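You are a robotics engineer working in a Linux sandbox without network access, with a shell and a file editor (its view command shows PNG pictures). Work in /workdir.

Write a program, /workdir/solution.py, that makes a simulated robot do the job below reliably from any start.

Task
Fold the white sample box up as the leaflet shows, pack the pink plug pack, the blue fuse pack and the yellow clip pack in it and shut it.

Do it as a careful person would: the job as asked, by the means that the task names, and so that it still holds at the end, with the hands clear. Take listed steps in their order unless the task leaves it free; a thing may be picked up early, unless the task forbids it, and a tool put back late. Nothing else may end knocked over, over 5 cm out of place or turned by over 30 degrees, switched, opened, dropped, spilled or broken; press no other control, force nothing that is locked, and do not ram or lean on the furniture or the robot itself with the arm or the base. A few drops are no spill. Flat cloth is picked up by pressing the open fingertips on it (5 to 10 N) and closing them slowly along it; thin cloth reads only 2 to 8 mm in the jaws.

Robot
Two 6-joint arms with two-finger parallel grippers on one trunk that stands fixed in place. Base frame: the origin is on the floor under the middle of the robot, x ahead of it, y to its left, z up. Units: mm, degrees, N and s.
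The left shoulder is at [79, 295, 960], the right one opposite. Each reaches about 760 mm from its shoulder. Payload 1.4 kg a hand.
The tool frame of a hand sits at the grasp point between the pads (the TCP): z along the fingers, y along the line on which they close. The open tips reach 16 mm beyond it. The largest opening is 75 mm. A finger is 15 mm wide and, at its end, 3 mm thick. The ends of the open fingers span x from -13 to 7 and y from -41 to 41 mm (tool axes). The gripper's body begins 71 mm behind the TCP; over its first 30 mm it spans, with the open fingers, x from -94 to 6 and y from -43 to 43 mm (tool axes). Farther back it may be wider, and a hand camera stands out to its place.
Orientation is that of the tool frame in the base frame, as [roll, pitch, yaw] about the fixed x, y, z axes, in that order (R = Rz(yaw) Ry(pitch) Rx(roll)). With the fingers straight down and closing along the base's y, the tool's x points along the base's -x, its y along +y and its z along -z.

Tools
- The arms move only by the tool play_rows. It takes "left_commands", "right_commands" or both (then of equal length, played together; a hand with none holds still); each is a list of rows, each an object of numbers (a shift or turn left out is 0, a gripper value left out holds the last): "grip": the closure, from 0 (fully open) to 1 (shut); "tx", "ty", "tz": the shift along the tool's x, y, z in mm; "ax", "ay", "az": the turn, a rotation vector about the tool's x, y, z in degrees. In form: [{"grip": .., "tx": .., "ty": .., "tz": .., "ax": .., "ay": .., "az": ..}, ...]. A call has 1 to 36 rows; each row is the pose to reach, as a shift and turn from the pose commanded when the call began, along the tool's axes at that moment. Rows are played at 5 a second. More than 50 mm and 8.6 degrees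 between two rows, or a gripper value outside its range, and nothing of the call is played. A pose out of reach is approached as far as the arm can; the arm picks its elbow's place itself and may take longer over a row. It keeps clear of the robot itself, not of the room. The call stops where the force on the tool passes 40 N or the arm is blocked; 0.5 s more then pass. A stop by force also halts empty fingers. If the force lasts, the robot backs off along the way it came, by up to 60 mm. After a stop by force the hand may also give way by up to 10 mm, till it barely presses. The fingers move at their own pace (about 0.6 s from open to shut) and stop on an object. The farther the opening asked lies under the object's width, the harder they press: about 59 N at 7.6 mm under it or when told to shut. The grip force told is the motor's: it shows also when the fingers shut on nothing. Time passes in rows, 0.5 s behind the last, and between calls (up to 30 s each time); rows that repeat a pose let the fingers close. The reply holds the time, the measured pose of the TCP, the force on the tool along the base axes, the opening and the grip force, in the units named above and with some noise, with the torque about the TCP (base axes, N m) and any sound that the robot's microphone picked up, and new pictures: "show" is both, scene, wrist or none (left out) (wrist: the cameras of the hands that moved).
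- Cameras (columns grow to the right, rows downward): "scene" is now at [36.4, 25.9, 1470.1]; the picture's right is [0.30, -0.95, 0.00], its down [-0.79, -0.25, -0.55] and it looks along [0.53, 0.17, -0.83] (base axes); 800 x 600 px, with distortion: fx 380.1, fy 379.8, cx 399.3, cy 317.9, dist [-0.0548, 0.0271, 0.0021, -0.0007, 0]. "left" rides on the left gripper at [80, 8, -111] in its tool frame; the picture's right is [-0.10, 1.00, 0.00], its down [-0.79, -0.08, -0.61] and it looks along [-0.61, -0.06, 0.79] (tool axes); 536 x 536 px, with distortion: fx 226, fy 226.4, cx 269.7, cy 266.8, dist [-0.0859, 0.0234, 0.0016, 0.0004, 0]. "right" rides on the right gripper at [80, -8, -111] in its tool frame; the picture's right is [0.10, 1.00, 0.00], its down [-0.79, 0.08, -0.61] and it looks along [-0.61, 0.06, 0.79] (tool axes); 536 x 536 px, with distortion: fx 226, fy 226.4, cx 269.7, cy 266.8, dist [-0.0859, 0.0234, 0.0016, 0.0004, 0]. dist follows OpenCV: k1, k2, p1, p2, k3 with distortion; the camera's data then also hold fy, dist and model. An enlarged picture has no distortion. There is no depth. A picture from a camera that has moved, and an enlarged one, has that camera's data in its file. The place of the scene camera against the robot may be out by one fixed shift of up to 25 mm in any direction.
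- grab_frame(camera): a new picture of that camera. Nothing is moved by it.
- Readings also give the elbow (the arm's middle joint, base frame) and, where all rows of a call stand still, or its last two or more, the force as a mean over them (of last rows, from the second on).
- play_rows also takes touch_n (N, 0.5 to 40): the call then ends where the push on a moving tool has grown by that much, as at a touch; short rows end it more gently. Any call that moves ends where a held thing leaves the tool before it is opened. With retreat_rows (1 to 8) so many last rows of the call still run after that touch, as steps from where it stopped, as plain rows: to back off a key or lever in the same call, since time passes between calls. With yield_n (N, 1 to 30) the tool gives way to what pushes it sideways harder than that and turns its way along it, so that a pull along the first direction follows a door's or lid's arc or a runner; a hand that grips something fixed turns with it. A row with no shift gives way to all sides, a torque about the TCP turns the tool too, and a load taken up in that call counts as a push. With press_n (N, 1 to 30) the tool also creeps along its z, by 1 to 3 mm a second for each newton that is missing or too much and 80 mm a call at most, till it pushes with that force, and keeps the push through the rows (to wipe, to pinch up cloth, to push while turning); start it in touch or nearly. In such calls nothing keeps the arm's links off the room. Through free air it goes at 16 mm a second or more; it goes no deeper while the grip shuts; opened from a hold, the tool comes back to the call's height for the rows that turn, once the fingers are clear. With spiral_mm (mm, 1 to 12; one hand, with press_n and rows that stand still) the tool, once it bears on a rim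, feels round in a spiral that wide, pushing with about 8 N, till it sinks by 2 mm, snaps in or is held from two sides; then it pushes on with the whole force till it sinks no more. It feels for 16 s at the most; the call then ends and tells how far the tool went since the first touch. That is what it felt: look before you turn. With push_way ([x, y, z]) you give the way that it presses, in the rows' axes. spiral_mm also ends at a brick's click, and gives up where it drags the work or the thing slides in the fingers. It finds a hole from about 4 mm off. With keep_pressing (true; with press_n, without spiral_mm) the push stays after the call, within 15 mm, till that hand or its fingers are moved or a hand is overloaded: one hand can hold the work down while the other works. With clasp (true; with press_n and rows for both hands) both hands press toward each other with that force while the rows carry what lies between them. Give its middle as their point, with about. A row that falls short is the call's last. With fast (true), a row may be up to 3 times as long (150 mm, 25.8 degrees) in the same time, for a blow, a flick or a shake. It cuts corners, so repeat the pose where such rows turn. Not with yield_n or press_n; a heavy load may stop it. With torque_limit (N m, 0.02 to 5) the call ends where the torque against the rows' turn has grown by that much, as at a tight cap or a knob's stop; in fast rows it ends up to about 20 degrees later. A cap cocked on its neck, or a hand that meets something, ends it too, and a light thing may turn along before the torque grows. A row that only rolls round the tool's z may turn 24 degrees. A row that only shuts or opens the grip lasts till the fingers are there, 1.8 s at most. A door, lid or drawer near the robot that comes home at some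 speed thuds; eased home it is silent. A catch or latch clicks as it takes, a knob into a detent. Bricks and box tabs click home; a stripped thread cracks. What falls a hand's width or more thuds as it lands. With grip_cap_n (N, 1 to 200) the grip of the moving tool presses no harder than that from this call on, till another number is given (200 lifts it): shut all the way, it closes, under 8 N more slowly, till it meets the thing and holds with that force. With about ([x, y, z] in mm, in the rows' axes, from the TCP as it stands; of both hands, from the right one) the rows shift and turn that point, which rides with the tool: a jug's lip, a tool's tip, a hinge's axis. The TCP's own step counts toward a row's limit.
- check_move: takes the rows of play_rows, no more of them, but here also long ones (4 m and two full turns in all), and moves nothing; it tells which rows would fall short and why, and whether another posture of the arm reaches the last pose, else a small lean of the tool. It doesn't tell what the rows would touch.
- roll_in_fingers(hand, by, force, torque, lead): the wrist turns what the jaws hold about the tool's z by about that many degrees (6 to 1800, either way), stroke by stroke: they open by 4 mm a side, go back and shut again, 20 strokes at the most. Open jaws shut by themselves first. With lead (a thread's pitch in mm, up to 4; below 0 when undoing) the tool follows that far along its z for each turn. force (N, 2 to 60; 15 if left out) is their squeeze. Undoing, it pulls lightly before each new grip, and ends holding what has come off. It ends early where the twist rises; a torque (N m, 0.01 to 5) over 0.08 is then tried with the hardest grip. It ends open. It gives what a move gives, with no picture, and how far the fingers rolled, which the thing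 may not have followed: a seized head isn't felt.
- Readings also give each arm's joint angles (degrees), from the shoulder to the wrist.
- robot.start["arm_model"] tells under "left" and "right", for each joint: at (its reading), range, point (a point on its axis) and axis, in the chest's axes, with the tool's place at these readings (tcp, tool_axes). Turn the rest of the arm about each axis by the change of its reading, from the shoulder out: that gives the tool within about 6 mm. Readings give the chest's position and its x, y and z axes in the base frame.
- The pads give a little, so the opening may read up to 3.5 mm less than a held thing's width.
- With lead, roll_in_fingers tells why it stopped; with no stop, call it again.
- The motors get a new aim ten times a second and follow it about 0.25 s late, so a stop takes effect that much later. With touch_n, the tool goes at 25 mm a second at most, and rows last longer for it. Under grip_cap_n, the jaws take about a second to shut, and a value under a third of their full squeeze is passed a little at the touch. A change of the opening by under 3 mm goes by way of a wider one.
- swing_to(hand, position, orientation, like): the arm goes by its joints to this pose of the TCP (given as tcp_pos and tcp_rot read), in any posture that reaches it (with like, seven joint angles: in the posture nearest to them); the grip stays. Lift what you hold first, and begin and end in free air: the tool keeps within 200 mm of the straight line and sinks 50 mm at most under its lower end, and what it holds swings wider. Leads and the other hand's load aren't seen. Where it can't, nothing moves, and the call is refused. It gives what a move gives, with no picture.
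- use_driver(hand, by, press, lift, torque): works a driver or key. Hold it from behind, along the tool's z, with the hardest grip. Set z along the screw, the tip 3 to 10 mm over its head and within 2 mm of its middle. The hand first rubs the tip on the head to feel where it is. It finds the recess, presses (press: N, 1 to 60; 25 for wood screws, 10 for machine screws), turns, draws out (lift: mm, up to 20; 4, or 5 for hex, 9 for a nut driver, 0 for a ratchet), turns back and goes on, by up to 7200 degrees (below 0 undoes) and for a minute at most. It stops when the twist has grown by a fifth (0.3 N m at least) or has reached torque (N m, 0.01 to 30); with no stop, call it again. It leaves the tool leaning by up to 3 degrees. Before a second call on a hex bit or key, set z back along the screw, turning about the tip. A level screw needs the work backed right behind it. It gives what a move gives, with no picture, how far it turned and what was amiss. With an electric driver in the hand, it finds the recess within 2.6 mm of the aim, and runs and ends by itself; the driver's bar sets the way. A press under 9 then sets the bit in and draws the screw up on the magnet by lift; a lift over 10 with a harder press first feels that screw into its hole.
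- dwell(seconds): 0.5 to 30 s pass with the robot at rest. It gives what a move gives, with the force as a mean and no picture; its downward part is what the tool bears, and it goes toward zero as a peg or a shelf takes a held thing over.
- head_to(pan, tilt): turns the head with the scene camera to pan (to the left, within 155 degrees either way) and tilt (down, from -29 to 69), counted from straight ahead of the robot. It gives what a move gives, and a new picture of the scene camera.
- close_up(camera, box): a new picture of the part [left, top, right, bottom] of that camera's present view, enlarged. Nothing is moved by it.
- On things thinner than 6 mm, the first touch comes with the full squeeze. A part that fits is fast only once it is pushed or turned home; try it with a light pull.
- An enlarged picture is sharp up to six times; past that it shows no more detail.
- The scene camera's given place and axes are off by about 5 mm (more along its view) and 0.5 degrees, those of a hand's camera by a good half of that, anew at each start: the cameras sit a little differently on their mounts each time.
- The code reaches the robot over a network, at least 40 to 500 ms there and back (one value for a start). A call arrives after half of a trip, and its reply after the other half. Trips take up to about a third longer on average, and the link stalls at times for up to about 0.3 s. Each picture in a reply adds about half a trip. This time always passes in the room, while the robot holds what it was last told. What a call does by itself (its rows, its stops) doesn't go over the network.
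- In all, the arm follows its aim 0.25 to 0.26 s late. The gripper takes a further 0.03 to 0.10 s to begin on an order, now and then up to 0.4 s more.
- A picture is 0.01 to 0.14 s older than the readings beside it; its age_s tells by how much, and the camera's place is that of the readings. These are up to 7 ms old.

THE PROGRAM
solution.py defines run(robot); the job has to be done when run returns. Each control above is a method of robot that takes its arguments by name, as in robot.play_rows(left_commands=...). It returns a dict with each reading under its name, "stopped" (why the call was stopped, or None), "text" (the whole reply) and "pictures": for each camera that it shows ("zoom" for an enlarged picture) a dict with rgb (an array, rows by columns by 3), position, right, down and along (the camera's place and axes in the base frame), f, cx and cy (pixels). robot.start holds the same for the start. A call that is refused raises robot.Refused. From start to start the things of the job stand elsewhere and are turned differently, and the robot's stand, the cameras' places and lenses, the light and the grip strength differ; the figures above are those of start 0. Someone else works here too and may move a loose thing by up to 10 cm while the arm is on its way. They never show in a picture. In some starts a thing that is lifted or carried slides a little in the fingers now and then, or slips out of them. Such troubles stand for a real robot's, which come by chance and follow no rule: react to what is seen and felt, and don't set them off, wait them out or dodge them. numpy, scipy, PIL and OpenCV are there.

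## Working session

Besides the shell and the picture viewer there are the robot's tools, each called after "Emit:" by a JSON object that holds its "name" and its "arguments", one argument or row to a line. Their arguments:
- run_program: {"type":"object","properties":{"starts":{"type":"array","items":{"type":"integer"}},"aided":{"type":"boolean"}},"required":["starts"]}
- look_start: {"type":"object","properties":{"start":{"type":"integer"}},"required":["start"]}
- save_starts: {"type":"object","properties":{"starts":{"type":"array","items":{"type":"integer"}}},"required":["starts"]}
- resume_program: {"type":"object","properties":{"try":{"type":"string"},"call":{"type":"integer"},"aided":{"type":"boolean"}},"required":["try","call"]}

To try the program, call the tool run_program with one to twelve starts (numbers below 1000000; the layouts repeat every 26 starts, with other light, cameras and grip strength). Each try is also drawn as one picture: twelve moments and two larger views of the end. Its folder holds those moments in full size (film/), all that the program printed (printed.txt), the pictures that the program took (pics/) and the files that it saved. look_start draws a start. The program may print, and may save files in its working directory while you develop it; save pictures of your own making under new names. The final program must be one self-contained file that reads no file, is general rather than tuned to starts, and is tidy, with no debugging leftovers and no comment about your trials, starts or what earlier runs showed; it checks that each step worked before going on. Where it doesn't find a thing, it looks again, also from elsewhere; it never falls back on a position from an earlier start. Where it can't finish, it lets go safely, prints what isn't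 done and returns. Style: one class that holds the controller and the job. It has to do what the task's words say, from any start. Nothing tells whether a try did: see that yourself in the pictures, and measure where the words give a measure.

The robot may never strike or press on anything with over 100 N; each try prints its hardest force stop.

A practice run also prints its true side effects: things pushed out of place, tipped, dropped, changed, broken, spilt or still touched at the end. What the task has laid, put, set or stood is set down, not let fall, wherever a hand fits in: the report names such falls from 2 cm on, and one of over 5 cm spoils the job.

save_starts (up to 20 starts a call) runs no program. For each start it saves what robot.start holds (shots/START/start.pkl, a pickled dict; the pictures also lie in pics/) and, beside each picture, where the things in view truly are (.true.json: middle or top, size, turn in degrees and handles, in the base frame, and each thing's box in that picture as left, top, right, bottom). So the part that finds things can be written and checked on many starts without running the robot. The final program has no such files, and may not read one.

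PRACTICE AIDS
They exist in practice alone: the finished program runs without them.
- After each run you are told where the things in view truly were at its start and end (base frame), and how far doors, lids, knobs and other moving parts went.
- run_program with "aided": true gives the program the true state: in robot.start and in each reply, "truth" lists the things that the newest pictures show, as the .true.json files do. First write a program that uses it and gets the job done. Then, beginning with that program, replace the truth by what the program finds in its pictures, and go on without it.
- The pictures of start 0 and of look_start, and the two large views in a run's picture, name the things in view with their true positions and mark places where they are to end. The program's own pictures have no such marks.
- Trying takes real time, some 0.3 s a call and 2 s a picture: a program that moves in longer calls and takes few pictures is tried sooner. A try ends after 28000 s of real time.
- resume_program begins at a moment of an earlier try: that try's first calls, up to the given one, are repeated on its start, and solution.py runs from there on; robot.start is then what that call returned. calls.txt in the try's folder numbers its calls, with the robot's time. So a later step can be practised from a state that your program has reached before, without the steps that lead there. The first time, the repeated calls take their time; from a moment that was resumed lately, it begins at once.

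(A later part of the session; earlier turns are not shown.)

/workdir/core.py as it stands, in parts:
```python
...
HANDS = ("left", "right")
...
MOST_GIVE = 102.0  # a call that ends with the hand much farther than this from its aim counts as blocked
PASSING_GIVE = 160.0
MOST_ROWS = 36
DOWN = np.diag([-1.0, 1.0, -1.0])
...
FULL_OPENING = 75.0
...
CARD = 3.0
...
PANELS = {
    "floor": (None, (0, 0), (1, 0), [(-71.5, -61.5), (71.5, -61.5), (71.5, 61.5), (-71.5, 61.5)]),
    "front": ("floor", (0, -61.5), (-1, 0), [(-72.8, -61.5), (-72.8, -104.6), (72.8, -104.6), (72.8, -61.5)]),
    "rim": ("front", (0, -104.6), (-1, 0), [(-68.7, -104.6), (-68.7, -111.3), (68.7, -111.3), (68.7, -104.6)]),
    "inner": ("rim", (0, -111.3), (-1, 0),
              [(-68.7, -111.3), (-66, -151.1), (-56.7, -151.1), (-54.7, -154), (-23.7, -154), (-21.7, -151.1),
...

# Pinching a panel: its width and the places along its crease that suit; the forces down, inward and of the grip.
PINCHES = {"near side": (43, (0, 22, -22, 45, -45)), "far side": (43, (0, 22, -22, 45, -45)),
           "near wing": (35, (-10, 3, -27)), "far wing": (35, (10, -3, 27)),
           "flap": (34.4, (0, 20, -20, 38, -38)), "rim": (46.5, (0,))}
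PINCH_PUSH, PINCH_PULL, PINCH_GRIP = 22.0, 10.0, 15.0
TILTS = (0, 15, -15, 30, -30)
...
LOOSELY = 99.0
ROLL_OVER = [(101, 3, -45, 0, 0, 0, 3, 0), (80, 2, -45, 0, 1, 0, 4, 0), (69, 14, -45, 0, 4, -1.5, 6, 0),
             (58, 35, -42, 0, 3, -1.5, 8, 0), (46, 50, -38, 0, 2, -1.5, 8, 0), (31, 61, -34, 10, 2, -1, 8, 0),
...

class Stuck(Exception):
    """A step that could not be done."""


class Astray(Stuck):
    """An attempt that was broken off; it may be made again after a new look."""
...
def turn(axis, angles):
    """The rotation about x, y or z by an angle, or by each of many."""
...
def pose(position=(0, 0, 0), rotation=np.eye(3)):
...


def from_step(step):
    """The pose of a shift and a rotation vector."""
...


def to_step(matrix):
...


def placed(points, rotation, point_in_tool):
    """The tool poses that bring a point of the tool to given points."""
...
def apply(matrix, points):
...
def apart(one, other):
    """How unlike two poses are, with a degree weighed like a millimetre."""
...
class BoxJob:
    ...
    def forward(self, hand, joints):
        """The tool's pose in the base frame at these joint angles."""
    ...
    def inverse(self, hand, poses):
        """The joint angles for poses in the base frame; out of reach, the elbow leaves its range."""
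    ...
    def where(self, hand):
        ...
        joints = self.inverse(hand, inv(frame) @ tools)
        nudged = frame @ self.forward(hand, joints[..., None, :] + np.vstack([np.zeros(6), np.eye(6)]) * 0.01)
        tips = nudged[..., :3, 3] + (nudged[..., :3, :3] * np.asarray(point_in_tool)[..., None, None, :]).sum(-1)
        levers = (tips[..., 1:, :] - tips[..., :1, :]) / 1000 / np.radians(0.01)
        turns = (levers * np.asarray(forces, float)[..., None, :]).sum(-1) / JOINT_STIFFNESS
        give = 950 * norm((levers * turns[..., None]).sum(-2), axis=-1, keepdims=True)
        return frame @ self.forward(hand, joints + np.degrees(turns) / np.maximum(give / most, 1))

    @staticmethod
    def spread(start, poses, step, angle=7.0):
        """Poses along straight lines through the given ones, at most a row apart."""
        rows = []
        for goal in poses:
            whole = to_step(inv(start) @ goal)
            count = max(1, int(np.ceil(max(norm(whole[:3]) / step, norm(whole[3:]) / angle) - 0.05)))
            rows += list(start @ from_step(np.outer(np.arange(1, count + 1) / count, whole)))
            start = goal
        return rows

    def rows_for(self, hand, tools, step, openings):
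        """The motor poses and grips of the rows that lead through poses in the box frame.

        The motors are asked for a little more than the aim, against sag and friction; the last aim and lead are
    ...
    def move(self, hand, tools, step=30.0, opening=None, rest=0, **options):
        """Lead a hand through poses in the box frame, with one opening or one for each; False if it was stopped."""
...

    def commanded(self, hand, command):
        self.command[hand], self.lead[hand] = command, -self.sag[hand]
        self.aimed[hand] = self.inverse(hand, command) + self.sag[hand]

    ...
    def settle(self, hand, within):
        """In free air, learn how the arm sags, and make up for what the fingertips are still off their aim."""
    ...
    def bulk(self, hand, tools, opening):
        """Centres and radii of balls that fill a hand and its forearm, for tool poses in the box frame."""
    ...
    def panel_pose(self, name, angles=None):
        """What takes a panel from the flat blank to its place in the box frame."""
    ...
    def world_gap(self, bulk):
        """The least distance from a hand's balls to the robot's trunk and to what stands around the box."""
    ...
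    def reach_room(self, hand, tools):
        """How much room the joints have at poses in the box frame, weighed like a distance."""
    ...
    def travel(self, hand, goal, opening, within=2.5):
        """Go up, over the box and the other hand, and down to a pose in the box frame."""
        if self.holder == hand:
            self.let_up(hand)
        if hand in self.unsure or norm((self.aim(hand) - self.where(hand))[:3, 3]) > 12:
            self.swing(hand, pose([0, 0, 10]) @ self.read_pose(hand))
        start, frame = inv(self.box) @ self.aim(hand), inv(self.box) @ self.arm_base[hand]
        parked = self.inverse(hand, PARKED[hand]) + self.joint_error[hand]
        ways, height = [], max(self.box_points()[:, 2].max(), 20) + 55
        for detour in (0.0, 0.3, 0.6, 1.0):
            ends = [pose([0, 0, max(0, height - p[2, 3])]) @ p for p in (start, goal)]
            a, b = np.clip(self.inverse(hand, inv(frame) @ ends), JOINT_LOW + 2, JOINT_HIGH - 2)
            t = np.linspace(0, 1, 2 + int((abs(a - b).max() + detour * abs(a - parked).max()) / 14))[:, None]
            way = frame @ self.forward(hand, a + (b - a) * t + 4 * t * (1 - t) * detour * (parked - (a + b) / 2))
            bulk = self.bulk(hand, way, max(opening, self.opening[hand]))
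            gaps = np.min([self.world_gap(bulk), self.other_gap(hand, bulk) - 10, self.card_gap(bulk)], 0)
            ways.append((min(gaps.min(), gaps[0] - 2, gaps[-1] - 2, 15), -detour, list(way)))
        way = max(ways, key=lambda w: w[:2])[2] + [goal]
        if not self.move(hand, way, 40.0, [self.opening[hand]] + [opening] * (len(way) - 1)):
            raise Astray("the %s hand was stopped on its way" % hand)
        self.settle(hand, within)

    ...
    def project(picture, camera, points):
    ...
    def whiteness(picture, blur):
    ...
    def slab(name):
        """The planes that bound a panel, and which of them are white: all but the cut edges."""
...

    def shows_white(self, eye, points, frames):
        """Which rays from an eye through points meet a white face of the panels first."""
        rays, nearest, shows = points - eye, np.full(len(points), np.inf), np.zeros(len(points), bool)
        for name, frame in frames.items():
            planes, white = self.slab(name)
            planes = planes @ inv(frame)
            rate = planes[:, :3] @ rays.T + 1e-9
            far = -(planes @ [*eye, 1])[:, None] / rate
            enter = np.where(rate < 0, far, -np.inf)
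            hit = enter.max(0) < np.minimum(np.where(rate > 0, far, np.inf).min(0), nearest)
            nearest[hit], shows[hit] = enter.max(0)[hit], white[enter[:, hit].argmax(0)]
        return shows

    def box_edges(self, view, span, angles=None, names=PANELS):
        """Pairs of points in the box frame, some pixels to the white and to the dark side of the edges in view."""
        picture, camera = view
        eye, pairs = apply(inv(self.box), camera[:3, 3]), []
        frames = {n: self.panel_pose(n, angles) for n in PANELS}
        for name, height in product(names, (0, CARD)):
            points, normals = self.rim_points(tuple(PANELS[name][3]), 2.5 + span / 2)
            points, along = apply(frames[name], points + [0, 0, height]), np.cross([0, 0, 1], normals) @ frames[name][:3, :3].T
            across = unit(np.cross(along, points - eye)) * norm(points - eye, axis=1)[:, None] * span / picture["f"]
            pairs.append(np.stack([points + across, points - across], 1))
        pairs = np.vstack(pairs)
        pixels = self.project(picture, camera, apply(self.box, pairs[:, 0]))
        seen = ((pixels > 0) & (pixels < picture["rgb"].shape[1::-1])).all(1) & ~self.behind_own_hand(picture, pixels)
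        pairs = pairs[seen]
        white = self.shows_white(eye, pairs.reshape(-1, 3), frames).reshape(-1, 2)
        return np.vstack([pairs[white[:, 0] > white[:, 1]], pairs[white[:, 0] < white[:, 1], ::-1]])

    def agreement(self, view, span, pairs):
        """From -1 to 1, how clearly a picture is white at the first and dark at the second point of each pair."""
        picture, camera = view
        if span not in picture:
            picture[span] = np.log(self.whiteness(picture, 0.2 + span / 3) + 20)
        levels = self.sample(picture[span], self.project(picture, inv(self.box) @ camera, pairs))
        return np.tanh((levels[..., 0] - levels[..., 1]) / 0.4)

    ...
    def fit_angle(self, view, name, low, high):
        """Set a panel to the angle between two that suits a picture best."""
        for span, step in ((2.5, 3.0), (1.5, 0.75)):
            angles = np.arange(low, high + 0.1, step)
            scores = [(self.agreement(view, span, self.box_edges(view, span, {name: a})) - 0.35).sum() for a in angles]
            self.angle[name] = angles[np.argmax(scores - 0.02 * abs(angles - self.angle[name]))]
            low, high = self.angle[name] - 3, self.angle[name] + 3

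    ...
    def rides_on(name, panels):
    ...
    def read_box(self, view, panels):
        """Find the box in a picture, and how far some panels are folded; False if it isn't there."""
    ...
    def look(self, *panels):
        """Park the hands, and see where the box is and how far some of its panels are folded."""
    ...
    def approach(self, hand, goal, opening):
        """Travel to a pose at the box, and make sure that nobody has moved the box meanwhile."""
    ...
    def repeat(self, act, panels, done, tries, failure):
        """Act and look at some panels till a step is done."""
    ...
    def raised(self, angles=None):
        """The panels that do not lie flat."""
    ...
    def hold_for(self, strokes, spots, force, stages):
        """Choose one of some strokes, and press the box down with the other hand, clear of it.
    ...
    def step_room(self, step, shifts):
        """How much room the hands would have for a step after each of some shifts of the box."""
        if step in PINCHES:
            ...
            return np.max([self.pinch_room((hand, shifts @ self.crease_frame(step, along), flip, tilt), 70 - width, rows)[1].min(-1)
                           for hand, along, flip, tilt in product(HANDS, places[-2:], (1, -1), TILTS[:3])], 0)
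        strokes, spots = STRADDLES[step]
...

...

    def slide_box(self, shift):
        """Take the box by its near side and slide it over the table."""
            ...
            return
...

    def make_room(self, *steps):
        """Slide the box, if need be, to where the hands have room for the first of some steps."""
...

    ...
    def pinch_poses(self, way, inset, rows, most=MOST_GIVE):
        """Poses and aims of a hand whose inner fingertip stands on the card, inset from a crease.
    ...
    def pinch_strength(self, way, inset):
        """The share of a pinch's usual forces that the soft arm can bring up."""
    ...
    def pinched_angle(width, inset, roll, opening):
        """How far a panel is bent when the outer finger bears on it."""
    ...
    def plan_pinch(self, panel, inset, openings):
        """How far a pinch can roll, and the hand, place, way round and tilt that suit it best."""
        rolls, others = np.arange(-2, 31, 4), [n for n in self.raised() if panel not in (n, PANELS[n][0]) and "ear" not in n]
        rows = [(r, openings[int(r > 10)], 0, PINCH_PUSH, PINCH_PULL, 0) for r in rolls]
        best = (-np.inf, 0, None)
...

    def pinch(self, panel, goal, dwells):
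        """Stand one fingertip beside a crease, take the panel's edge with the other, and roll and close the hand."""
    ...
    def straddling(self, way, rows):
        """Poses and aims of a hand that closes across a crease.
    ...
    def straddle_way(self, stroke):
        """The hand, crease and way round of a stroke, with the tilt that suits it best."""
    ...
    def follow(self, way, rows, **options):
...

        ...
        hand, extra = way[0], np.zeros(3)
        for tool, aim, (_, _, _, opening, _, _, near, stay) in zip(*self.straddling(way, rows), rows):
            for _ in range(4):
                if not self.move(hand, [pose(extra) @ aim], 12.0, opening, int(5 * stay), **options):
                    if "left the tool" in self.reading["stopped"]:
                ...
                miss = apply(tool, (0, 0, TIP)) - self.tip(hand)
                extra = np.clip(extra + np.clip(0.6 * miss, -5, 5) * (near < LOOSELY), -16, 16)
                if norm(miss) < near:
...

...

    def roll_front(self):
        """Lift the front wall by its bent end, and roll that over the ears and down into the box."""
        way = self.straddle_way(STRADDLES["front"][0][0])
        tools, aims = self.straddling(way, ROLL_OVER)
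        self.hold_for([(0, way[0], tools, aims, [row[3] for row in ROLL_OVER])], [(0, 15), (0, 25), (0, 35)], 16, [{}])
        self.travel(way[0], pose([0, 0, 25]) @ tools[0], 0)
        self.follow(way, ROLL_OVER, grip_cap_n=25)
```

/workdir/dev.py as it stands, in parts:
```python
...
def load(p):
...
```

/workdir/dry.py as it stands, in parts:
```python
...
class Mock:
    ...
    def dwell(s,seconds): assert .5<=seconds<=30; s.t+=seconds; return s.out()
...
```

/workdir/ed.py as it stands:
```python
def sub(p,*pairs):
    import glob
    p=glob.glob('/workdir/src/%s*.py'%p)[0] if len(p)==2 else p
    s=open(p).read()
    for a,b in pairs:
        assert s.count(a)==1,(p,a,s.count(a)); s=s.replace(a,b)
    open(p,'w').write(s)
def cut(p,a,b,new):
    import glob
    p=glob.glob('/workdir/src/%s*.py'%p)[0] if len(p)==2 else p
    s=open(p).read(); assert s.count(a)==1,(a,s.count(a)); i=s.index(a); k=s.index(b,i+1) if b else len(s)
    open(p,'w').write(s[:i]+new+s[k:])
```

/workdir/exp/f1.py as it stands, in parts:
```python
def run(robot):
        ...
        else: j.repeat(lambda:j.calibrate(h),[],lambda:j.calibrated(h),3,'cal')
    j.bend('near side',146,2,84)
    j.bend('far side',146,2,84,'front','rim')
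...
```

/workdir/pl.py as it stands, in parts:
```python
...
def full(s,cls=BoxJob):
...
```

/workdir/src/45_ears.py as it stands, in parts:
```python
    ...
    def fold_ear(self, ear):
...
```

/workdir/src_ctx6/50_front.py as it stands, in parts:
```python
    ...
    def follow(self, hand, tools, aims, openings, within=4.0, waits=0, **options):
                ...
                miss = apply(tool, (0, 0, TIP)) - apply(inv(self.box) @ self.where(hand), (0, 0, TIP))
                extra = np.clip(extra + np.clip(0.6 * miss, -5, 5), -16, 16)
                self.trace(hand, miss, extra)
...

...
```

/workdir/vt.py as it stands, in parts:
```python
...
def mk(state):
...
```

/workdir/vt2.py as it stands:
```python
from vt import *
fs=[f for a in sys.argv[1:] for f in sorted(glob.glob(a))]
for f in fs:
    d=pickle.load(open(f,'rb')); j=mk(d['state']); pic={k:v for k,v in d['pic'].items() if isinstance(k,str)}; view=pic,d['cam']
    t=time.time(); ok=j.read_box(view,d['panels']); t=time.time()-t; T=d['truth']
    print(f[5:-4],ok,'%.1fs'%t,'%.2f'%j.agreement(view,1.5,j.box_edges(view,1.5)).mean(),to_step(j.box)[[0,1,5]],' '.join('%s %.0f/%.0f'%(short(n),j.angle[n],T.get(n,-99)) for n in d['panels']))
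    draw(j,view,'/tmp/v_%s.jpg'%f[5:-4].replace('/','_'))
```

View /workdir/pics/m.jpg

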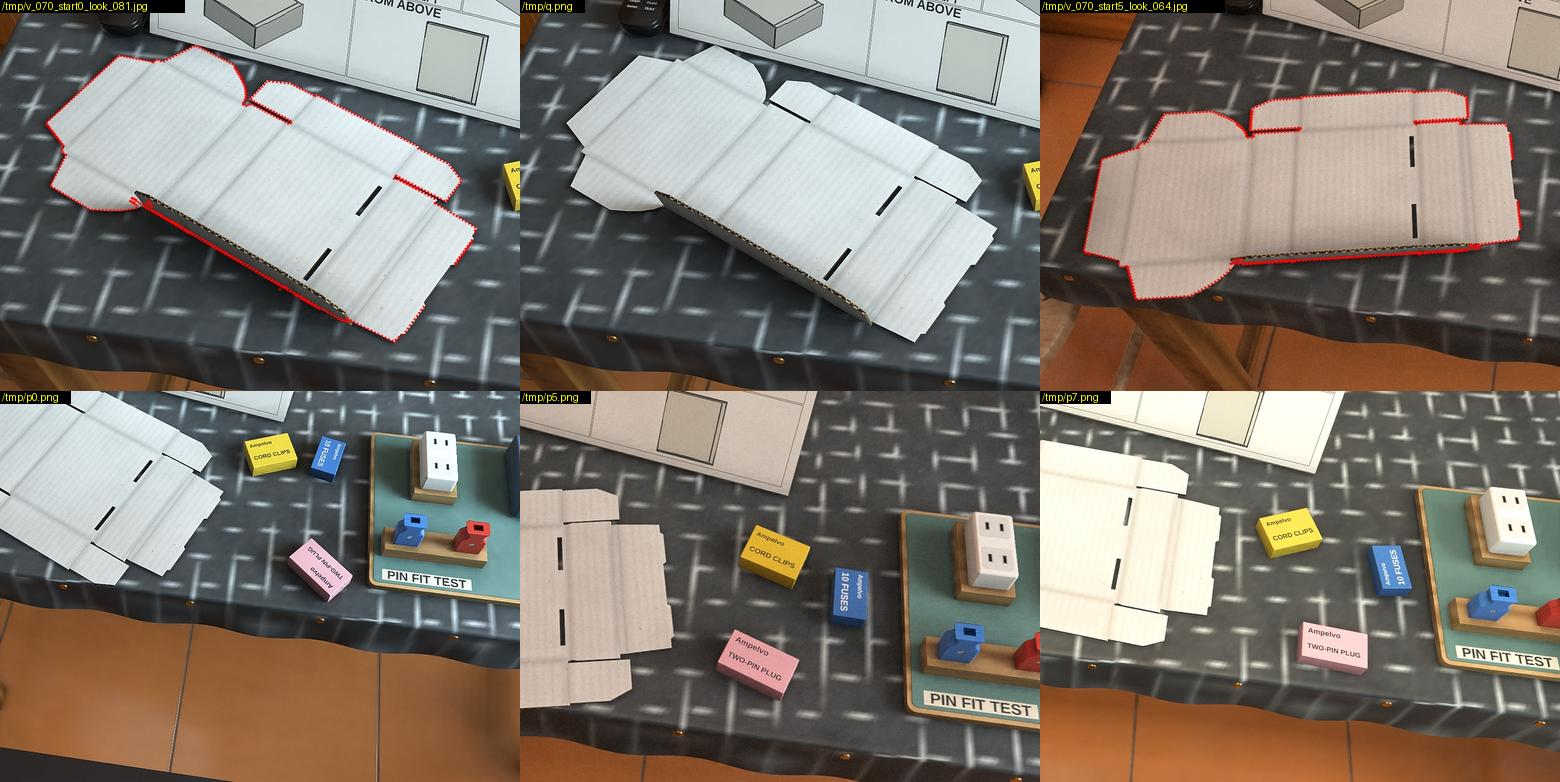

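```bash
cd /workdir
python3 - <<'E'
from ed import *
cut('25','    def shows_white','    def box_edges','''    def shade(self, eye, points, frames):
        """What the rays from an eye through some points meet first: cut edge, background, steep or level face."""
        rays, nearest, shades = points - eye, np.full(len(points), np.inf), np.full(len(points), BACKGROUND)
        for name, frame in frames.items():
            planes, white = self.slab(name)
            planes = planes @ inv(frame)
            rate = planes[:, :3] @ rays.T + 1e-9
            far = -(planes @ [*eye, 1])[:, None] / rate
            enter = np.where(rate < 0, far, -np.inf)
            hit = enter.max(0) < np.minimum(np.where(rate > 0, far, np.inf).min(0), nearest)
            kinds = np.where(white, np.where(planes[:, 2] > 0.75, LEVEL, STEEP), CUT)
            nearest[hit], shades[hit] = enter.max(0)[hit], kinds[enter[:, hit].argmax(0)]
        return shades

''')
sub('25',('''        white = self.shows_white(eye, pairs.reshape(-1, 3), frames).reshape(-1, 2)
        return np.vstack([pairs[white[:, 0] > white[:, 1]], pairs[white[:, 0] < white[:, 1], ::-1]])
''','''        step = self.shade(eye, pairs.reshape(-1, 3), frames).reshape(-1, 2) @ [1, -1]
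        return np.vstack([pairs[step > 1], pairs[step < -1, ::-1]])
'''),
('to the white and to the dark','to the light and to the dark'),('is white at the first','is light at the first'),
('''            picture[span] = np.log(self.whiteness(picture, 0.2 + span / 3) + 20)
''','''            colours = self.balanced(picture)
            grey = np.maximum(1.5 * colours.min(2) - 0.5 * colours.max(2), 0)
            picture[span] = np.log(cv2.GaussianBlur(grey, (0, 0), 0.2 + span / 3) + 0.15)
'''),
('''    def agreement(self''','''    @staticmethod
    def balanced(picture):
        """A picture's colours, with the white card at 1."""
        rgb = np.asarray(picture["rgb"], np.float32)
        return rgb / rgb[rgb.min(2) >= np.percentile(rgb.min(2), 94)].mean(0)

    def agreement(self'''),('/ 0.4)','/ 0.45)'),('- 0.35).sum()','- 0.25).sum()'))
sub('00',('''# Pinching a panel''','''# How light things look; two that are only one step apart may look alike.
CUT, BACKGROUND, STEEP, LEVEL = 0, 2, 3, 4

# Pinching a panel'''))
E
python3 vt2.py 'runs/070_start*/look_0[3-8]*.pkl'
cat > cal2.py <<'E'
from vt import *
for s in (7,0,5):
    d=pickle.load(open(sorted(glob.glob(f'runs/070_start{s}/look_*.pkl'))[1],'rb')); j=mk(d['state'])
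    for h in HANDS:
        reads,cams=map(np.array,zip(*j.sightings[h])); q=j.inverse(h,reads)
        T=inv(j.arm_base[h])@cams@inv(j.mount[h]@from_step(j.mount_error[h]))
        P=j.forward(h,q+j.joint_error[h])
        print(s,h,j.joint_error[h],j.mount_error[h])
        for a,b,c in zip(q,to_step(inv(P)@T),j.inverse(h,T)-q-j.joint_error[h]): print('  ',a.round().astype(int),b,c)
        if s==0: break
    if s==0: break
E
python3 cal2.py
```

```text
070_start0/look_039 True 1.0s 0.60 [-1.6 -0.8  0. ] 
070_start0/look_048 True 1.6s 0.65 [ 4.9 -0.3  0.1] NS 16/18
070_start0/look_058 True 1.9s 0.56 [ 3.9 -0.3  0. ] NS 68/69
070_start0/look_070 True 1.9s 0.57 [ 3.6 -0.3  0. ] NS 68/69
070_start0/look_081 True 1.9s 0.57 [ 3.3 -0.3  0. ] NS 65/81
070_start0/look_085 True 1.1s 0.57 [ 3.4 -0.3  0. ] 
070_start5/look_040 True 1.0s 0.62 [-1.5  0.  -0.1] 
070_start5/look_048 True 1.8s 0.64 [8.6 0.6 0.4] NS 22/24
070_start5/look_056 True 1.7s 0.63 [17.8  1.   0.4] NS 33/34
070_start5/look_064 True 1.7s 0.59 [16.9  1.   0.5] NS 60/72
070_start5/look_076 True 1.8s 0.57 [16.2  1.3  0.4] NS 60/81
070_start5/look_087 True 2.2s 0.69 [16.5  1.5  0.3] NS 82/82
070_start7/look_039 True 1.2s 0.68 [-1.5  0.   0.1] 
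070_start7/look_047 True 1.8s 0.68 [20.6  2.4  4.1] NS 15/18
070_start7/look_055 True 1.8s 0.60 [20.7  2.3  4.1] NS 60/62
070_start7/look_066 True 1.8s 0.68 [21.2  2.2  4.1] NS 80/81
070_start7/look_077 True 2.0s 0.70 [21.8  1.9  4.2] NS 80/82
7 left [ 0.2  0.4  0.  -3.1  1.7 -0.3] [ 0.8 -0.8  0.4 -0.1  0.1  0.1]
   [ -9   8 130  11  21 -33] [-0.4  1.1 -0.5 -0.1 -0.2 -0.2] [ 0.2 -0.2  0.2 -0.2 -0.1 -0.1]
   [-53  57  63  65 -26  78] [ 0.5  0.6  0.5 -0.  -0.  -0.4] [ 0.1  0.2 -0.4  0.1  0.  -0.3]
   [-46  54  61  63 -25 -97] [ 1.9  1.5 -0.3  0.2 -0.4  0.1] [-0.4 -0.4  0.9 -0.5 -0.5 -0.3]
   [-18  14 146 -12  28  97] [-0.8  0.9  0.9 -0.2  0.1 -0.1] [-0.3  0.1  0.1 -0.5 -0.3 -0.6]
   [-18  56  58  69  12 -12] [-1.1 -0.5 -0.1  0.   0.1  0.1] [-0.   0.6 -1.   0.6  0.   0.1]
   [-48  43  91  12 -24 -25] [ 0.5  1.5 -0.6 -0.   0.5  0.2] [ 0.2 -0.1 -0.2  0.7  0.3  0.1]
   [-10  33 105  27  26  34] [-0.5 -0.2 -0.1 -0.  -0.2  0. ] [ 0.  -0.1  0.2 -0.2  0.1 -0.1]
7 right [ 0.4  0.   0.6  3.9  3.5 -0.2] [-5.3 -0.3  1.1 -0.1  0.1 -0.1]
   [54 36 89 19 31 62] [ 0.6  0.2 -1.1 -0.3  0.1  0.1] [ 0.1 -0.3  0.4 -0.3 -0.1  0. ]
   [  29   48   71   60  -27 -102] [ 1.2 -0.7 -0.2 -0.4 -0.4 -0.1] [-0.3  0.8 -1.4  1.2 -0.3 -0.6]
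   [ 39  13 139 -18 -16 -36] [1.8 0.4 1.  0.8 0.5 0.1] [ 0.4  0.3  0.3 -0.8  1.2  0.4]
   [ 26  44  80  42 -13  -6] [ 0.3  1.5 -0.1 -0.1 -0.1 -0.2] [ 0.2 -0.2  0.3 -0.1 -0.1 -0.1]
   [ 24  45  86  44 -30  84] [-0.9  0.9 -0.5  0.   0.1 -0.3] [-0.1  0.3 -0.5  0.4 -0.1 -0.5]
   [ 56  40 104   3  20 -78] [ 0.   0.6  0.4 -0.2  0.2  0.1] [ 0.   0.2 -0.2  0.2  0.2  0.2]
   [ 25  20 134  -7 -20  54] [ 0.1  1.4 -1.7 -0.  -0.3  0.1] [ 0.2 -0.6  0.2  0.1  0.3  0.3]
0 left [ 0.1  0.   0.7  0.7  1.  -2.6] [-0.4  1.6  6.2  0.1 -0.2  0.4]
   [11 50 61 64 27 21] [ 1.   1.3 -0.5 -0.2 -0.   0. ] [ 0.1 -0.2  0.4 -0.1 -0.2  0.1]
   [-24  15 129  14 -26 -91] [ 1.5 -0.8  0.1  0.4  0.4  0. ] [-0.   0.   0.2 -0.6  0.4  0.2]
   [-22  12 141 -12  17  61] [ 0.8  2.2 -0.9  0.1  0.4 -0. ] [ 0.3 -0.  -0.6  1.  -0.1  0.3]
   [-43  33 106  21 -39   6] [ 0.9 -0.2  1.2 -0.  -0.2  0.1] [ 0.1 -0.1  0.6 -0.9 -0.   0.3]
   [ -2  60  58  56  23 -66] [ 0.8 -0.6  0.2 -0.5 -0.2  0. ] [-0.2  0.5 -1.1  0.9 -0.3 -0. ]
   [ 17  28 117   5  22 -25] [ 1.6 -0.2 -0.4  0.2 -0.  -0.1] [-0.  -0.3  0.6 -0.5  0.1 -0.2]
   [-20  58  53  66 -20 -16] [ 0.1 -0.  -0.5  0.2  0.1 -0.1] [ 0.  -0.  -0.1  0.1  0.2 -0.1]
```

```bash
cd /workdir && cat > vt3.py <<'E'
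from vt import *
rows=[]
for f in sys.argv[2:]:
    d=pickle.load(open(f,'rb')); j=mk(d['state']); pic={k:v for k,v in d['pic'].items() if isinstance(k,str)}; view=pic,d['cam']
    j.read_box(view,d['panels']); n=d['panels'][-1]
    print([(a,len(e:=j.box_edges(view,2.5,{n:a})),int((j.agreement(view,2.5,e)-.25).sum())) for a in range(57,90,3)])
    j.angle.update(d['truth']); c=j.project(pic,view[1],apply(j.box,eval(sys.argv[1]))).astype(int); S=5; o=c-[50,35]
    a=cv2.resize(pic['rgb'][o[1]:o[1]+70,o[0]:o[0]+100,::-1],None,fx=S,fy=S,interpolation=cv2.INTER_CUBIC); b=a.copy()
    g=cv2.resize(np.clip((pic[2.5][o[1]:o[1]+70,o[0]:o[0]+100]+1.9)*120,0,255).astype(np.uint8),None,fx=S,fy=S)
    for p,q in (j.project(pic,view[1],apply(j.box,j.box_edges(view,2.5)))-o+.5)*S: cv2.circle(b,tuple(p.astype(int)),2,(0,255,0),-1); cv2.circle(b,tuple(q.astype(int)),2,(0,0,255),-1)
    rows.append(np.hstack([a,b,cv2.cvtColor(g,8)]))
cv2.imwrite('pics/m.jpg',np.vstack(rows))
E
python3 vt3.py '(-75,90,20)' runs/070_start0/look_081.pkl runs/070_start5/look_076.pkl
```

```text
[(57, 600, 195), (60, 614, 187), (63, 683, 209), (66, 799, 301), (69, 879, 49), (72, 772, 56), (75, 671, 152), (78, 624, 219), (81, 601, 283), (84, 617, 135), (87, 609, 162)]
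[(57, 656, 232), (60, 764, 332), (63, 889, 93), (66, 822, 44), (69, 697, 177), (72, 619, 215), (75, 607, 178), (78, 596, 291), (81, 614, 303), (84, 620, 182), (87, 614, 231)]
```

View /workdir/pics/m.jpg

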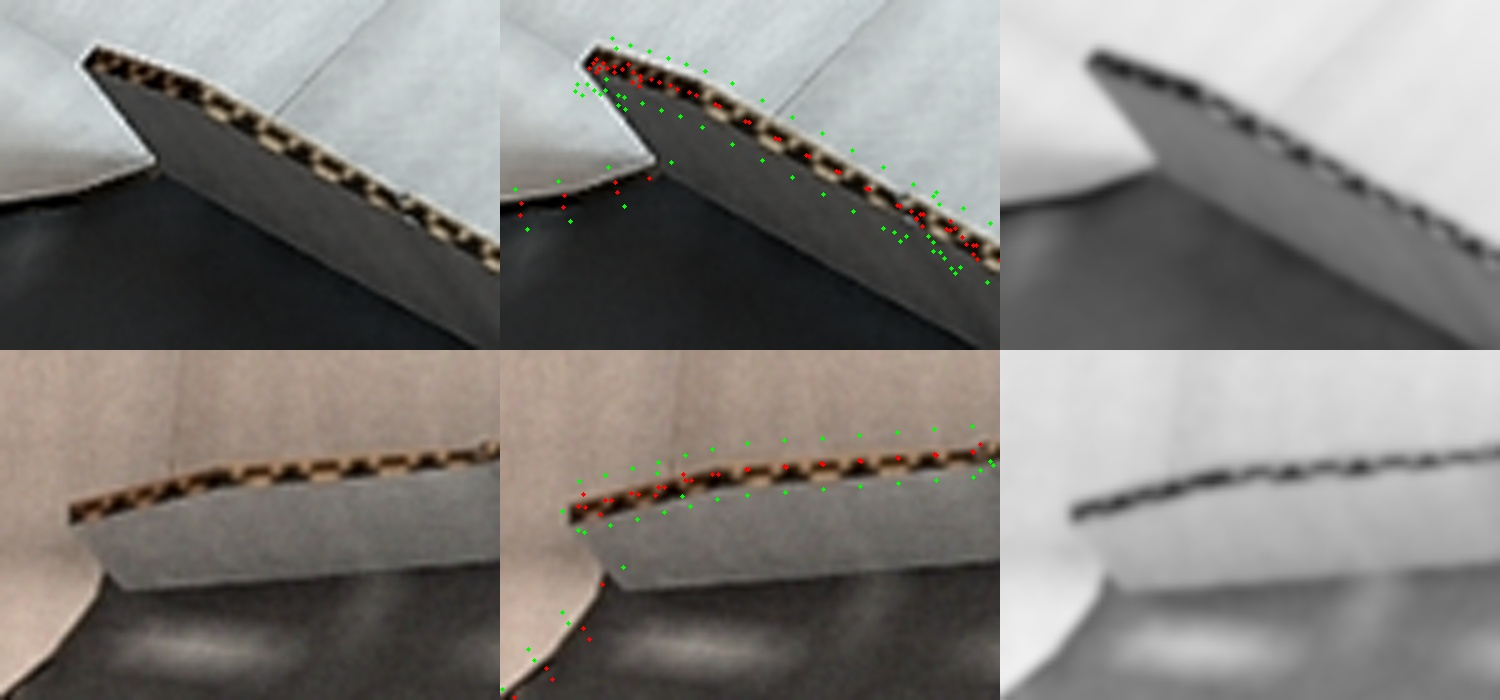

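```bash
cd /workdir && python3 - <<'E'
from ed import *
sub('00',('= 0, 2, 3, 4','= range(4)'))
sub('25',('''        step = self.shade(eye, pairs.reshape(-1, 3), frames).reshape(-1, 2) @ [1, -1]
        return np.vstack([pairs[step > 1], pairs[step < -1, ::-1]])
''','''        close = 0.52 * pairs + 0.48 * pairs[:, ::-1]
        steps = self.shade(eye, np.reshape([pairs, close], (-1, 3)), frames).reshape(2, -1, 2) @ [1, -1]
        return np.vstack([pairs[steps.min(0) > 1], pairs[steps.max(0) < -1, ::-1]])
'''),('1.5 * colours.min(2) - 0.5 * colours.max(2)','1.8 * colours.min(2) - 0.8 * colours.max(2)'),('+ 0.15)','+ 0.3)'),('/ 0.45)','/ 0.4)'))
E
python3 vt2.py 'runs/070_start*/look_0[3-8]*.pkl'; grep -h play_rows runs/070_start[05]/log.txt | awk -F'[][]' '{print $3}' | python3 -c "
import sys,numpy as np
F=np.array([eval(l) for l in sys.stdin]); n=np.linalg.norm(F,axis=1); print(F[n>12].round().astype(int).tolist())"
```

```text
070_start0/look_039 True 0.9s 0.94 [-0.6 -0.6  0. ] 
070_start0/look_048 True 2.0s 0.93 [5.4 0.  0.1] NS 17/18
070_start0/look_058 True 2.1s 0.93 [ 4.5 -0.3  0. ] NS 68/69
070_start0/look_070 True 1.9s 0.92 [ 4.2 -0.   0. ] NS 68/69
070_start0/look_081 True 1.9s 0.82 [ 3.7  0.  -0.1] NS 80/81
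070_start0/look_085 True 0.8s 0.82 [ 3.9 -0.3 -0.1] 
070_start5/look_040 True 0.9s 0.92 [-0.7  0.   0. ] 
070_start5/look_048 True 2.4s 0.88 [9.  0.6 0.5] NS 22/24
070_start5/look_056 True 2.0s 0.88 [18.1  1.2  0.4] NS 32/34
070_start5/look_064 True 2.1s 0.84 [17.4  1.   0.4] NS 70/72
070_start5/look_076 True 2.0s 0.84 [16.6  1.3  0.4] NS 79/81
070_start5/look_087 True 2.0s 0.87 [17.1  1.5  0.4] NS 81/82
070_start7/look_039 True 0.9s 0.88 [-0.9  0.3  0. ] 
070_start7/look_047 True 2.0s 0.86 [21.   2.7  4. ] NS 16/18
070_start7/look_055 True 2.2s 0.88 [21.5  2.5  4. ] NS 60/62
070_start7/look_066 True 2.2s 0.84 [21.8  2.5  4. ] NS 79/81
070_start7/look_077 True 2.1s 0.86 [22.5  2.   4.2] NS 80/82
[[-1, 1, 21], [1, -1, 19], [-1, 0, 22], [-2, 1, 20], [0, 1, 13], [-2, 0, 21], [2, -1, 13], [2, -1, 20], [-3, 0, 14], [-4, 1, 22], [-1, 1, 22], [0, 0, 23], [0, 0, 14], [-4, -1, 23], [-4, -2, 21], [-1, -1, 22], [-6, -1, 12], [-3, -1, 22], [-4, -1, 21], [-4, -2, 21], [-4, -2, 22], [-4, -1, 14], [-4, -1, 22], [-1, -2, 14]]
```

```bash
cd /workdir && python3 - <<'E'
from ed import *
sub('10',('''    def commanded(self''','''    def push(self, hand, *course, **options):
        """Move a hand, and break the attempt off if it is stopped."""
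        if not self.move(hand, *course, **options):
            raise Astray("the %s hand was stopped" % hand)

    def commanded(self'''))
sub('15',('''        if not self.move(hand, way, 40.0, [self.opening[hand]] + [opening] * (len(way) - 1)):
            raise Astray("the %s hand was stopped on its way" % hand)
''','''        self.push(hand, way, 40.0, [self.opening[hand]] + [opening] * (len(way) - 1))
'''))
cut('40','    def pinch(self',None,'''    def pinch(self, panel, goal, seconds):
        """Stand one fingertip beside a crease, take the panel's edge with the other, and roll and close the hand."""
        width, bent = PINCHES[panel][0], max(self.bent(panel), 0)
        rise = np.sin(np.radians(bent))
        edge = width * np.cos(np.radians(bent)) + CARD / 2 * rise
        inset = min(FULL_OPENING - 5 - edge, 35 if panel == "rim" else width + 6)
        span, wide, push = inset + edge, FULL_OPENING, np.interp(bent, (20, 50), (PINCH_PUSH, 17))
        top, way = self.plan_pinch(panel, inset, (span, span - 10 - 40 * rise))
        if top < 14:
            raise Astray("the box's %s is out of reach" % panel)

        def opening_for(roll, angle):
            return max((w for w in range(4, 66) if self.pinched_angle(width, inset, roll, w) >= angle), default=4)

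        def aims_for(rows, most=MOST_GIVE):
            return list(self.pinch_poses(way, inset, rows, most)[1])

        hand, shut = way[0], opening_for(top, goal)
        above, *landing = self.pinch_poses(way, inset - 4.5, [(-2.3, wide, z, 0, 0, 0) for z in (12 + width * rise, 4, 0, -4, -9)])[0]
        self.approach(hand, above, wide)
        self.push(hand, landing + aims_for([(-2.3, wide, 0, 0.8 * push, 2, 0.35)]), 12.0)

        # The front's end has two creases; the hand rolls back and forth so that the lower one takes the bend.
        stages = [(top, 72)] * 3 + [(20, 76), (13, 82), (6, 90), (6, 97), (12, 130), (18, 140), (24, goal)]
        stages = [(min(roll, top), opening_for(min(roll, top), angle)) for roll, angle in stages * (panel == "rim")]
        first = stages[0][1] if stages else shut
        rolls, pull = np.linspace(3, top, 2 + int(top / 8)), np.interp(bent, (15, 30), (PINCH_PULL, 0.6 * PINCH_PULL))
        rows = [(-2.3, span, 0, push, pull * t, 0.45 - 0.3 * t) for t in (0.4, 0.6, 0.7, 0.8, 0.9, 1)]
        rows += [(r, max(span - r * (0.3 + 0.8 * rise), first), 0, push, np.interp(r, (10, 25), (pull, 4)), -0.1) for r in rolls]
        aims = aims_for(rows, np.r_[[MOST_GIVE] * 5, np.interp([0, *rolls], (10, 25), (PASSING_GIVE, 125))][:, None])
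        openings = [first] * len(aims) + [max(w, shut) for _, w in stages]
        aims += aims_for([(r, w, 0, push, 3, 0) for r, w in stages + [(top, shut + 8)] * 6])
        grip = PINCH_GRIP * self.pinch_strength(way, inset)
        release = aims_for([(top, w, 0, down, 0, 0) for w, down in (((shut + wide) / 2, 16), (wide, 14), (wide, 12), (wide, 8), (wide, 0))])
        if stages or bent > 35:
            aims += aims_for([(top, shut, 0, 14, 3, 0)], 70)
            self.push(hand, aims, 40.0, openings + [shut] * (len(aims) - len(openings)), grip_cap_n=grip)
            self.reading = self.robot.dwell(seconds=seconds)
            self.push(hand, release, 40.0, wide)
        else:
            aims += aims[-1:] * (MOST_ROWS - len(self.rows_for(hand, aims + release, 40.0, 0)[0]))
            self.push(hand, aims + release, 40.0, [shut] * len(aims) + [wide] * len(release), grip_cap_n=grip)
        self.push(hand, aims_for([(top - 8, wide, 15, 0, 0, 0), (0, wide, 65, 0, 0, 0)]))

    def bent(self, panel):
        return self.angle[panel] + (panel == "rim") * self.angle["inner"]

    def bend(self, panel, goal, seconds, enough, *later):
        """Bend a panel toward one angle, for some seconds, till it springs back no farther than to another."""
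        def act():
            if panel != "near side":
                self.make_room(panel, *later)
            self.pinch(panel, goal, seconds)

        self.repeat(act, [panel], lambda: self.bent(panel) >= enough, 6, "the box's %s would not fold up" % panel)

''')
cut('35','    def slide_box','    def make_room','''    def take_side(self, side, shift):
        """Grip a side from above, so that the hand can go through a shift; the hand and its pose."""
        wall, sign, plans = self.panel_pose(side), np.sign(PANELS[side][1][0]), []
        for hand, y, flip, tilt in product(HANDS, (0, 20, -20), (1, -1), TILTS):
            grasp = placed(apply(wall, (101 * sign, y, CARD / 2)), turn("y", sign * (90 - self.angle[side]))
                           @ turn("x", tilt) @ turn("z", 90 * flip) @ DOWN, (0, 0, 8))
            ends = np.array([grasp @ pose([0, 0, -35]), grasp, shift @ grasp])
            room = min(self.reach_room(hand, ends).min(), self.world_gap(self.bulk(hand, ends, 30)).min(), 20)
            plans.append((room - 0.2 * abs(tilt) - 0.1 * abs(y) + 3 * (hand == "left"), hand, grasp))
        _, hand, grasp = max(plans, key=lambda p: p[0])
        self.approach(hand, grasp @ pose([0, 0, -35]), 34)
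        self.push(hand, [grasp], 10.0)
        self.push(hand, [], opening=0, rest=4, grip_cap_n=30)
        return hand, grasp

    def slide_box(self, shift):
        """Take the box by its near side and slide it over the table."""
        if apart(shift, pose()) > 1:
            hand, grasp = self.take_side("near side", shift)
            self.push(hand, [pose([0, 0, 2]) @ shift @ grasp], 6.0, rest=1)
            self.box = self.box @ shift
            self.settle(hand, 4)
            self.push(hand, [grasp] * 4 + [grasp @ pose([0, 0, -50])], 15.0, 34)

''')
s=open('src/45_ears.py').read()+'''    def right_side(self, side):
        """Press a side upright that has sagged while its ears were folded."""
        self.repeat(lambda: self.pinch(side, 99, 1), [side], lambda: self.angle[side] >= 75, 2, None)

'''
open('src/45_ears.py','w').write(s)
cut('50','    def roll_front',None,'''    def roll_front(self):
        """Lift the front wall by its bent end, and roll that over the ears and down into the box."""
        way = self.straddle_way(STRADDLES["front"][0][0])
        out, _, up = apply(inv(way[1]) @ self.panel_pose("inner"), (0, -128, CARD / 2))
        rows = [(out - 13, up + 40, -10, 44, 0, 0, LOOSELY, 0), (out - 20, up + 3, -10, 44, 0, 0, 4, 0), (out - 2, up, -10, 0, 0, 0, LOOSELY, 1)]
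        rows = (rows + LIFT_FRONT) * (self.angle["front"] < 22) + ROLL_OVER
        tools, aims = self.straddling(way, rows)
        self.hold_for([(0, way[0], tools, aims, [row[3] for row in rows])], [(0, 15), (0, 25), (0, 35)], 16, [{}])
        self.travel(way[0], tools[0], rows[0][3])
        self.angle.update({"front": 90, "rim": 75, "inner": 105})
        self.follow(way, rows[1:], grip_cap_n=28)

    def press_rim(self):
        """Press the rolled front wall down, so that its tabs click into their slots."""
        way = self.straddle_way(STRADDLES["front"][0][0])
        self.approach(way[0], self.straddling(way, PRESS_RIM)[0][0], 0)
        self.follow(way, PRESS_RIM)

''')
cut('00','ROLL_OVER = ','class Stuck','''

def by_outer_tip(out, up, roll, opening, *others):
    return out - opening * np.cos(np.radians(roll)), up - opening * np.sin(np.radians(roll)), roll, opening, *others


LIFT_FRONT = [(32, 42, -2, 0, 1.5, -4, 7, 0), (20, 53, 6, 0, 3, -3, 7, 0), (11, 59, 8, 0, 3.5, -2, 6, 0),
              (14, 55, 5, 44, 0, 0, LOOSELY, 1), (14, 90, -10, 44, 0, 0, LOOSELY, 0)]
ROLL_OVER = [by_outer_tip(*row) for row in (
    (70, 92, -20, 30, 0, 0, LOOSELY, 0), (85, 50, -48, 20, 0, 0, LOOSELY, 0), (58, 20, -50, 20, 0, 0, 3, 0),
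    (40, 27, -50, 20, 2, 0, 6, 0), (25, 33, -50, 20, 3, -1, 7, 0), (14, 35, -50, 20, 4, -1, 7, 0), (5, 35, -48, 30, 5, 0, 4, 0),
    (3.5, 33, -40, 34, 5, 1, 3, 0), (3.5, 31.5, -28, 30.5, 4, 5, 3, 3), (3.5, 31, -12, 27, 3, 8, 4, 5),
    (3.5, 26, 0, 27, 2, 6, LOOSELY, 3), (3.5, 12, 0, 27, 1, 2, LOOSELY, 1), (2.5, 10, 0, 18, 1, 2, LOOSELY, 0.6),
    (2, 10, 0, 13, 1, 2, LOOSELY, 0.6), (-3, 10, 0, 0, 0, 2, LOOSELY, 2), (10, 12, 0, 30, 0, 0, LOOSELY, 0.6),
    (10, 60, 0, 30, 0, 0, LOOSELY, 0))]
PRESS_RIM = [(-3.8, 58, 0, 0, 0, 0, 1.5, 0), (-3.8, 50, 0, 0, 0, 0, 1.5, 0), (-3.8, 46, 0, 0, 0, 2, LOOSELY, 0),
             (-3.8, 46, 0, 0, 0, 10, LOOSELY, 0.4), (-3.8, 46, 0, 0, 0, 22, LOOSELY, 1), (-3.8, 60, 0, 0, 0, 0, LOOSELY, 0)]
STRADDLES = {"front": ([(("right", "front", 1), [LIFT_FRONT[2], ROLL_OVER[2], ROLL_OVER[10], PRESS_RIM[0]])],
                       [(0, -135, 22), (0, 25, 0)])}


''')
sub('50',('extra = np.clip(extra + np.clip(0.6 * miss, -5, 5) * (near < LOOSELY), -16, 16)','extra = np.clip(extra + np.clip(0.6 * miss, -5, 5), -16, 16)'),
('''            for _ in range(4):
''','''            extra = extra * (near < LOOSELY or down > 0)
            for _ in range(4):
'''),('(_, _, _, opening, _, _, near, stay)','(_, _, _, opening, _, down, near, stay)'))
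sub('35',('product(HANDS, places[-2:], (1, -1), TILTS[:3])','product(HANDS, places[-2:], (1, -1), TILTS)'))
cut('exp/f1.py',"    j.bend('near side'",None,'''    j.bend('near side',142,12,74)
    j.bend('far side',142,12,74,'front','rim')
    j.make_room('front','rim')
    for e in ('far back ear','near back ear','far front ear','near front ear'): j.fold_ear(e)
    for s in ('far side','near side'): j.right_side(s)
    j.bend('rim',150,2,52,'front')
    f=j.follow
    def follow(*a,**k): j.verbose=True; f(*a,**k); j.verbose=False
    j.follow=follow
    j.roll_front(); j.look('near side','far side'); j.press_rim(); j.look('front')
''')
E
./b f1 - - 'slide|rim'
```

```text
#   pinch rim 30 right [   0.  -104.6] (1, 15)
# 123 LOOK t345/17/16 0.00 [0. 0. 0.] rim=45
#   pinch rim 30 right [   0.  -104.6] (1, 30)
# 132 LOOK t368/17/16 0.00 [0. 0. 0.] rim=90
dry ok 20s
```

```bash
cd /workdir && python3 - <<'E'
from ed import *
sub('40',('''        rolls, others = np.arange(-2, 31, 4), [n for n in self.raised() if panel not in (n, PANELS[n][0]) and "ear" not in n]
''','''        rolls, ears_count = np.arange(-2, 31, 4), panel != "rim" and self.angle["far back ear"] > 45
        others = [n for n in self.raised() if (ears_count if "ear" in n else not self.rides_on(n, [panel]))]
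'''))
E
./b f1 - - 'slide'
```

```text
dry ok 18s
```

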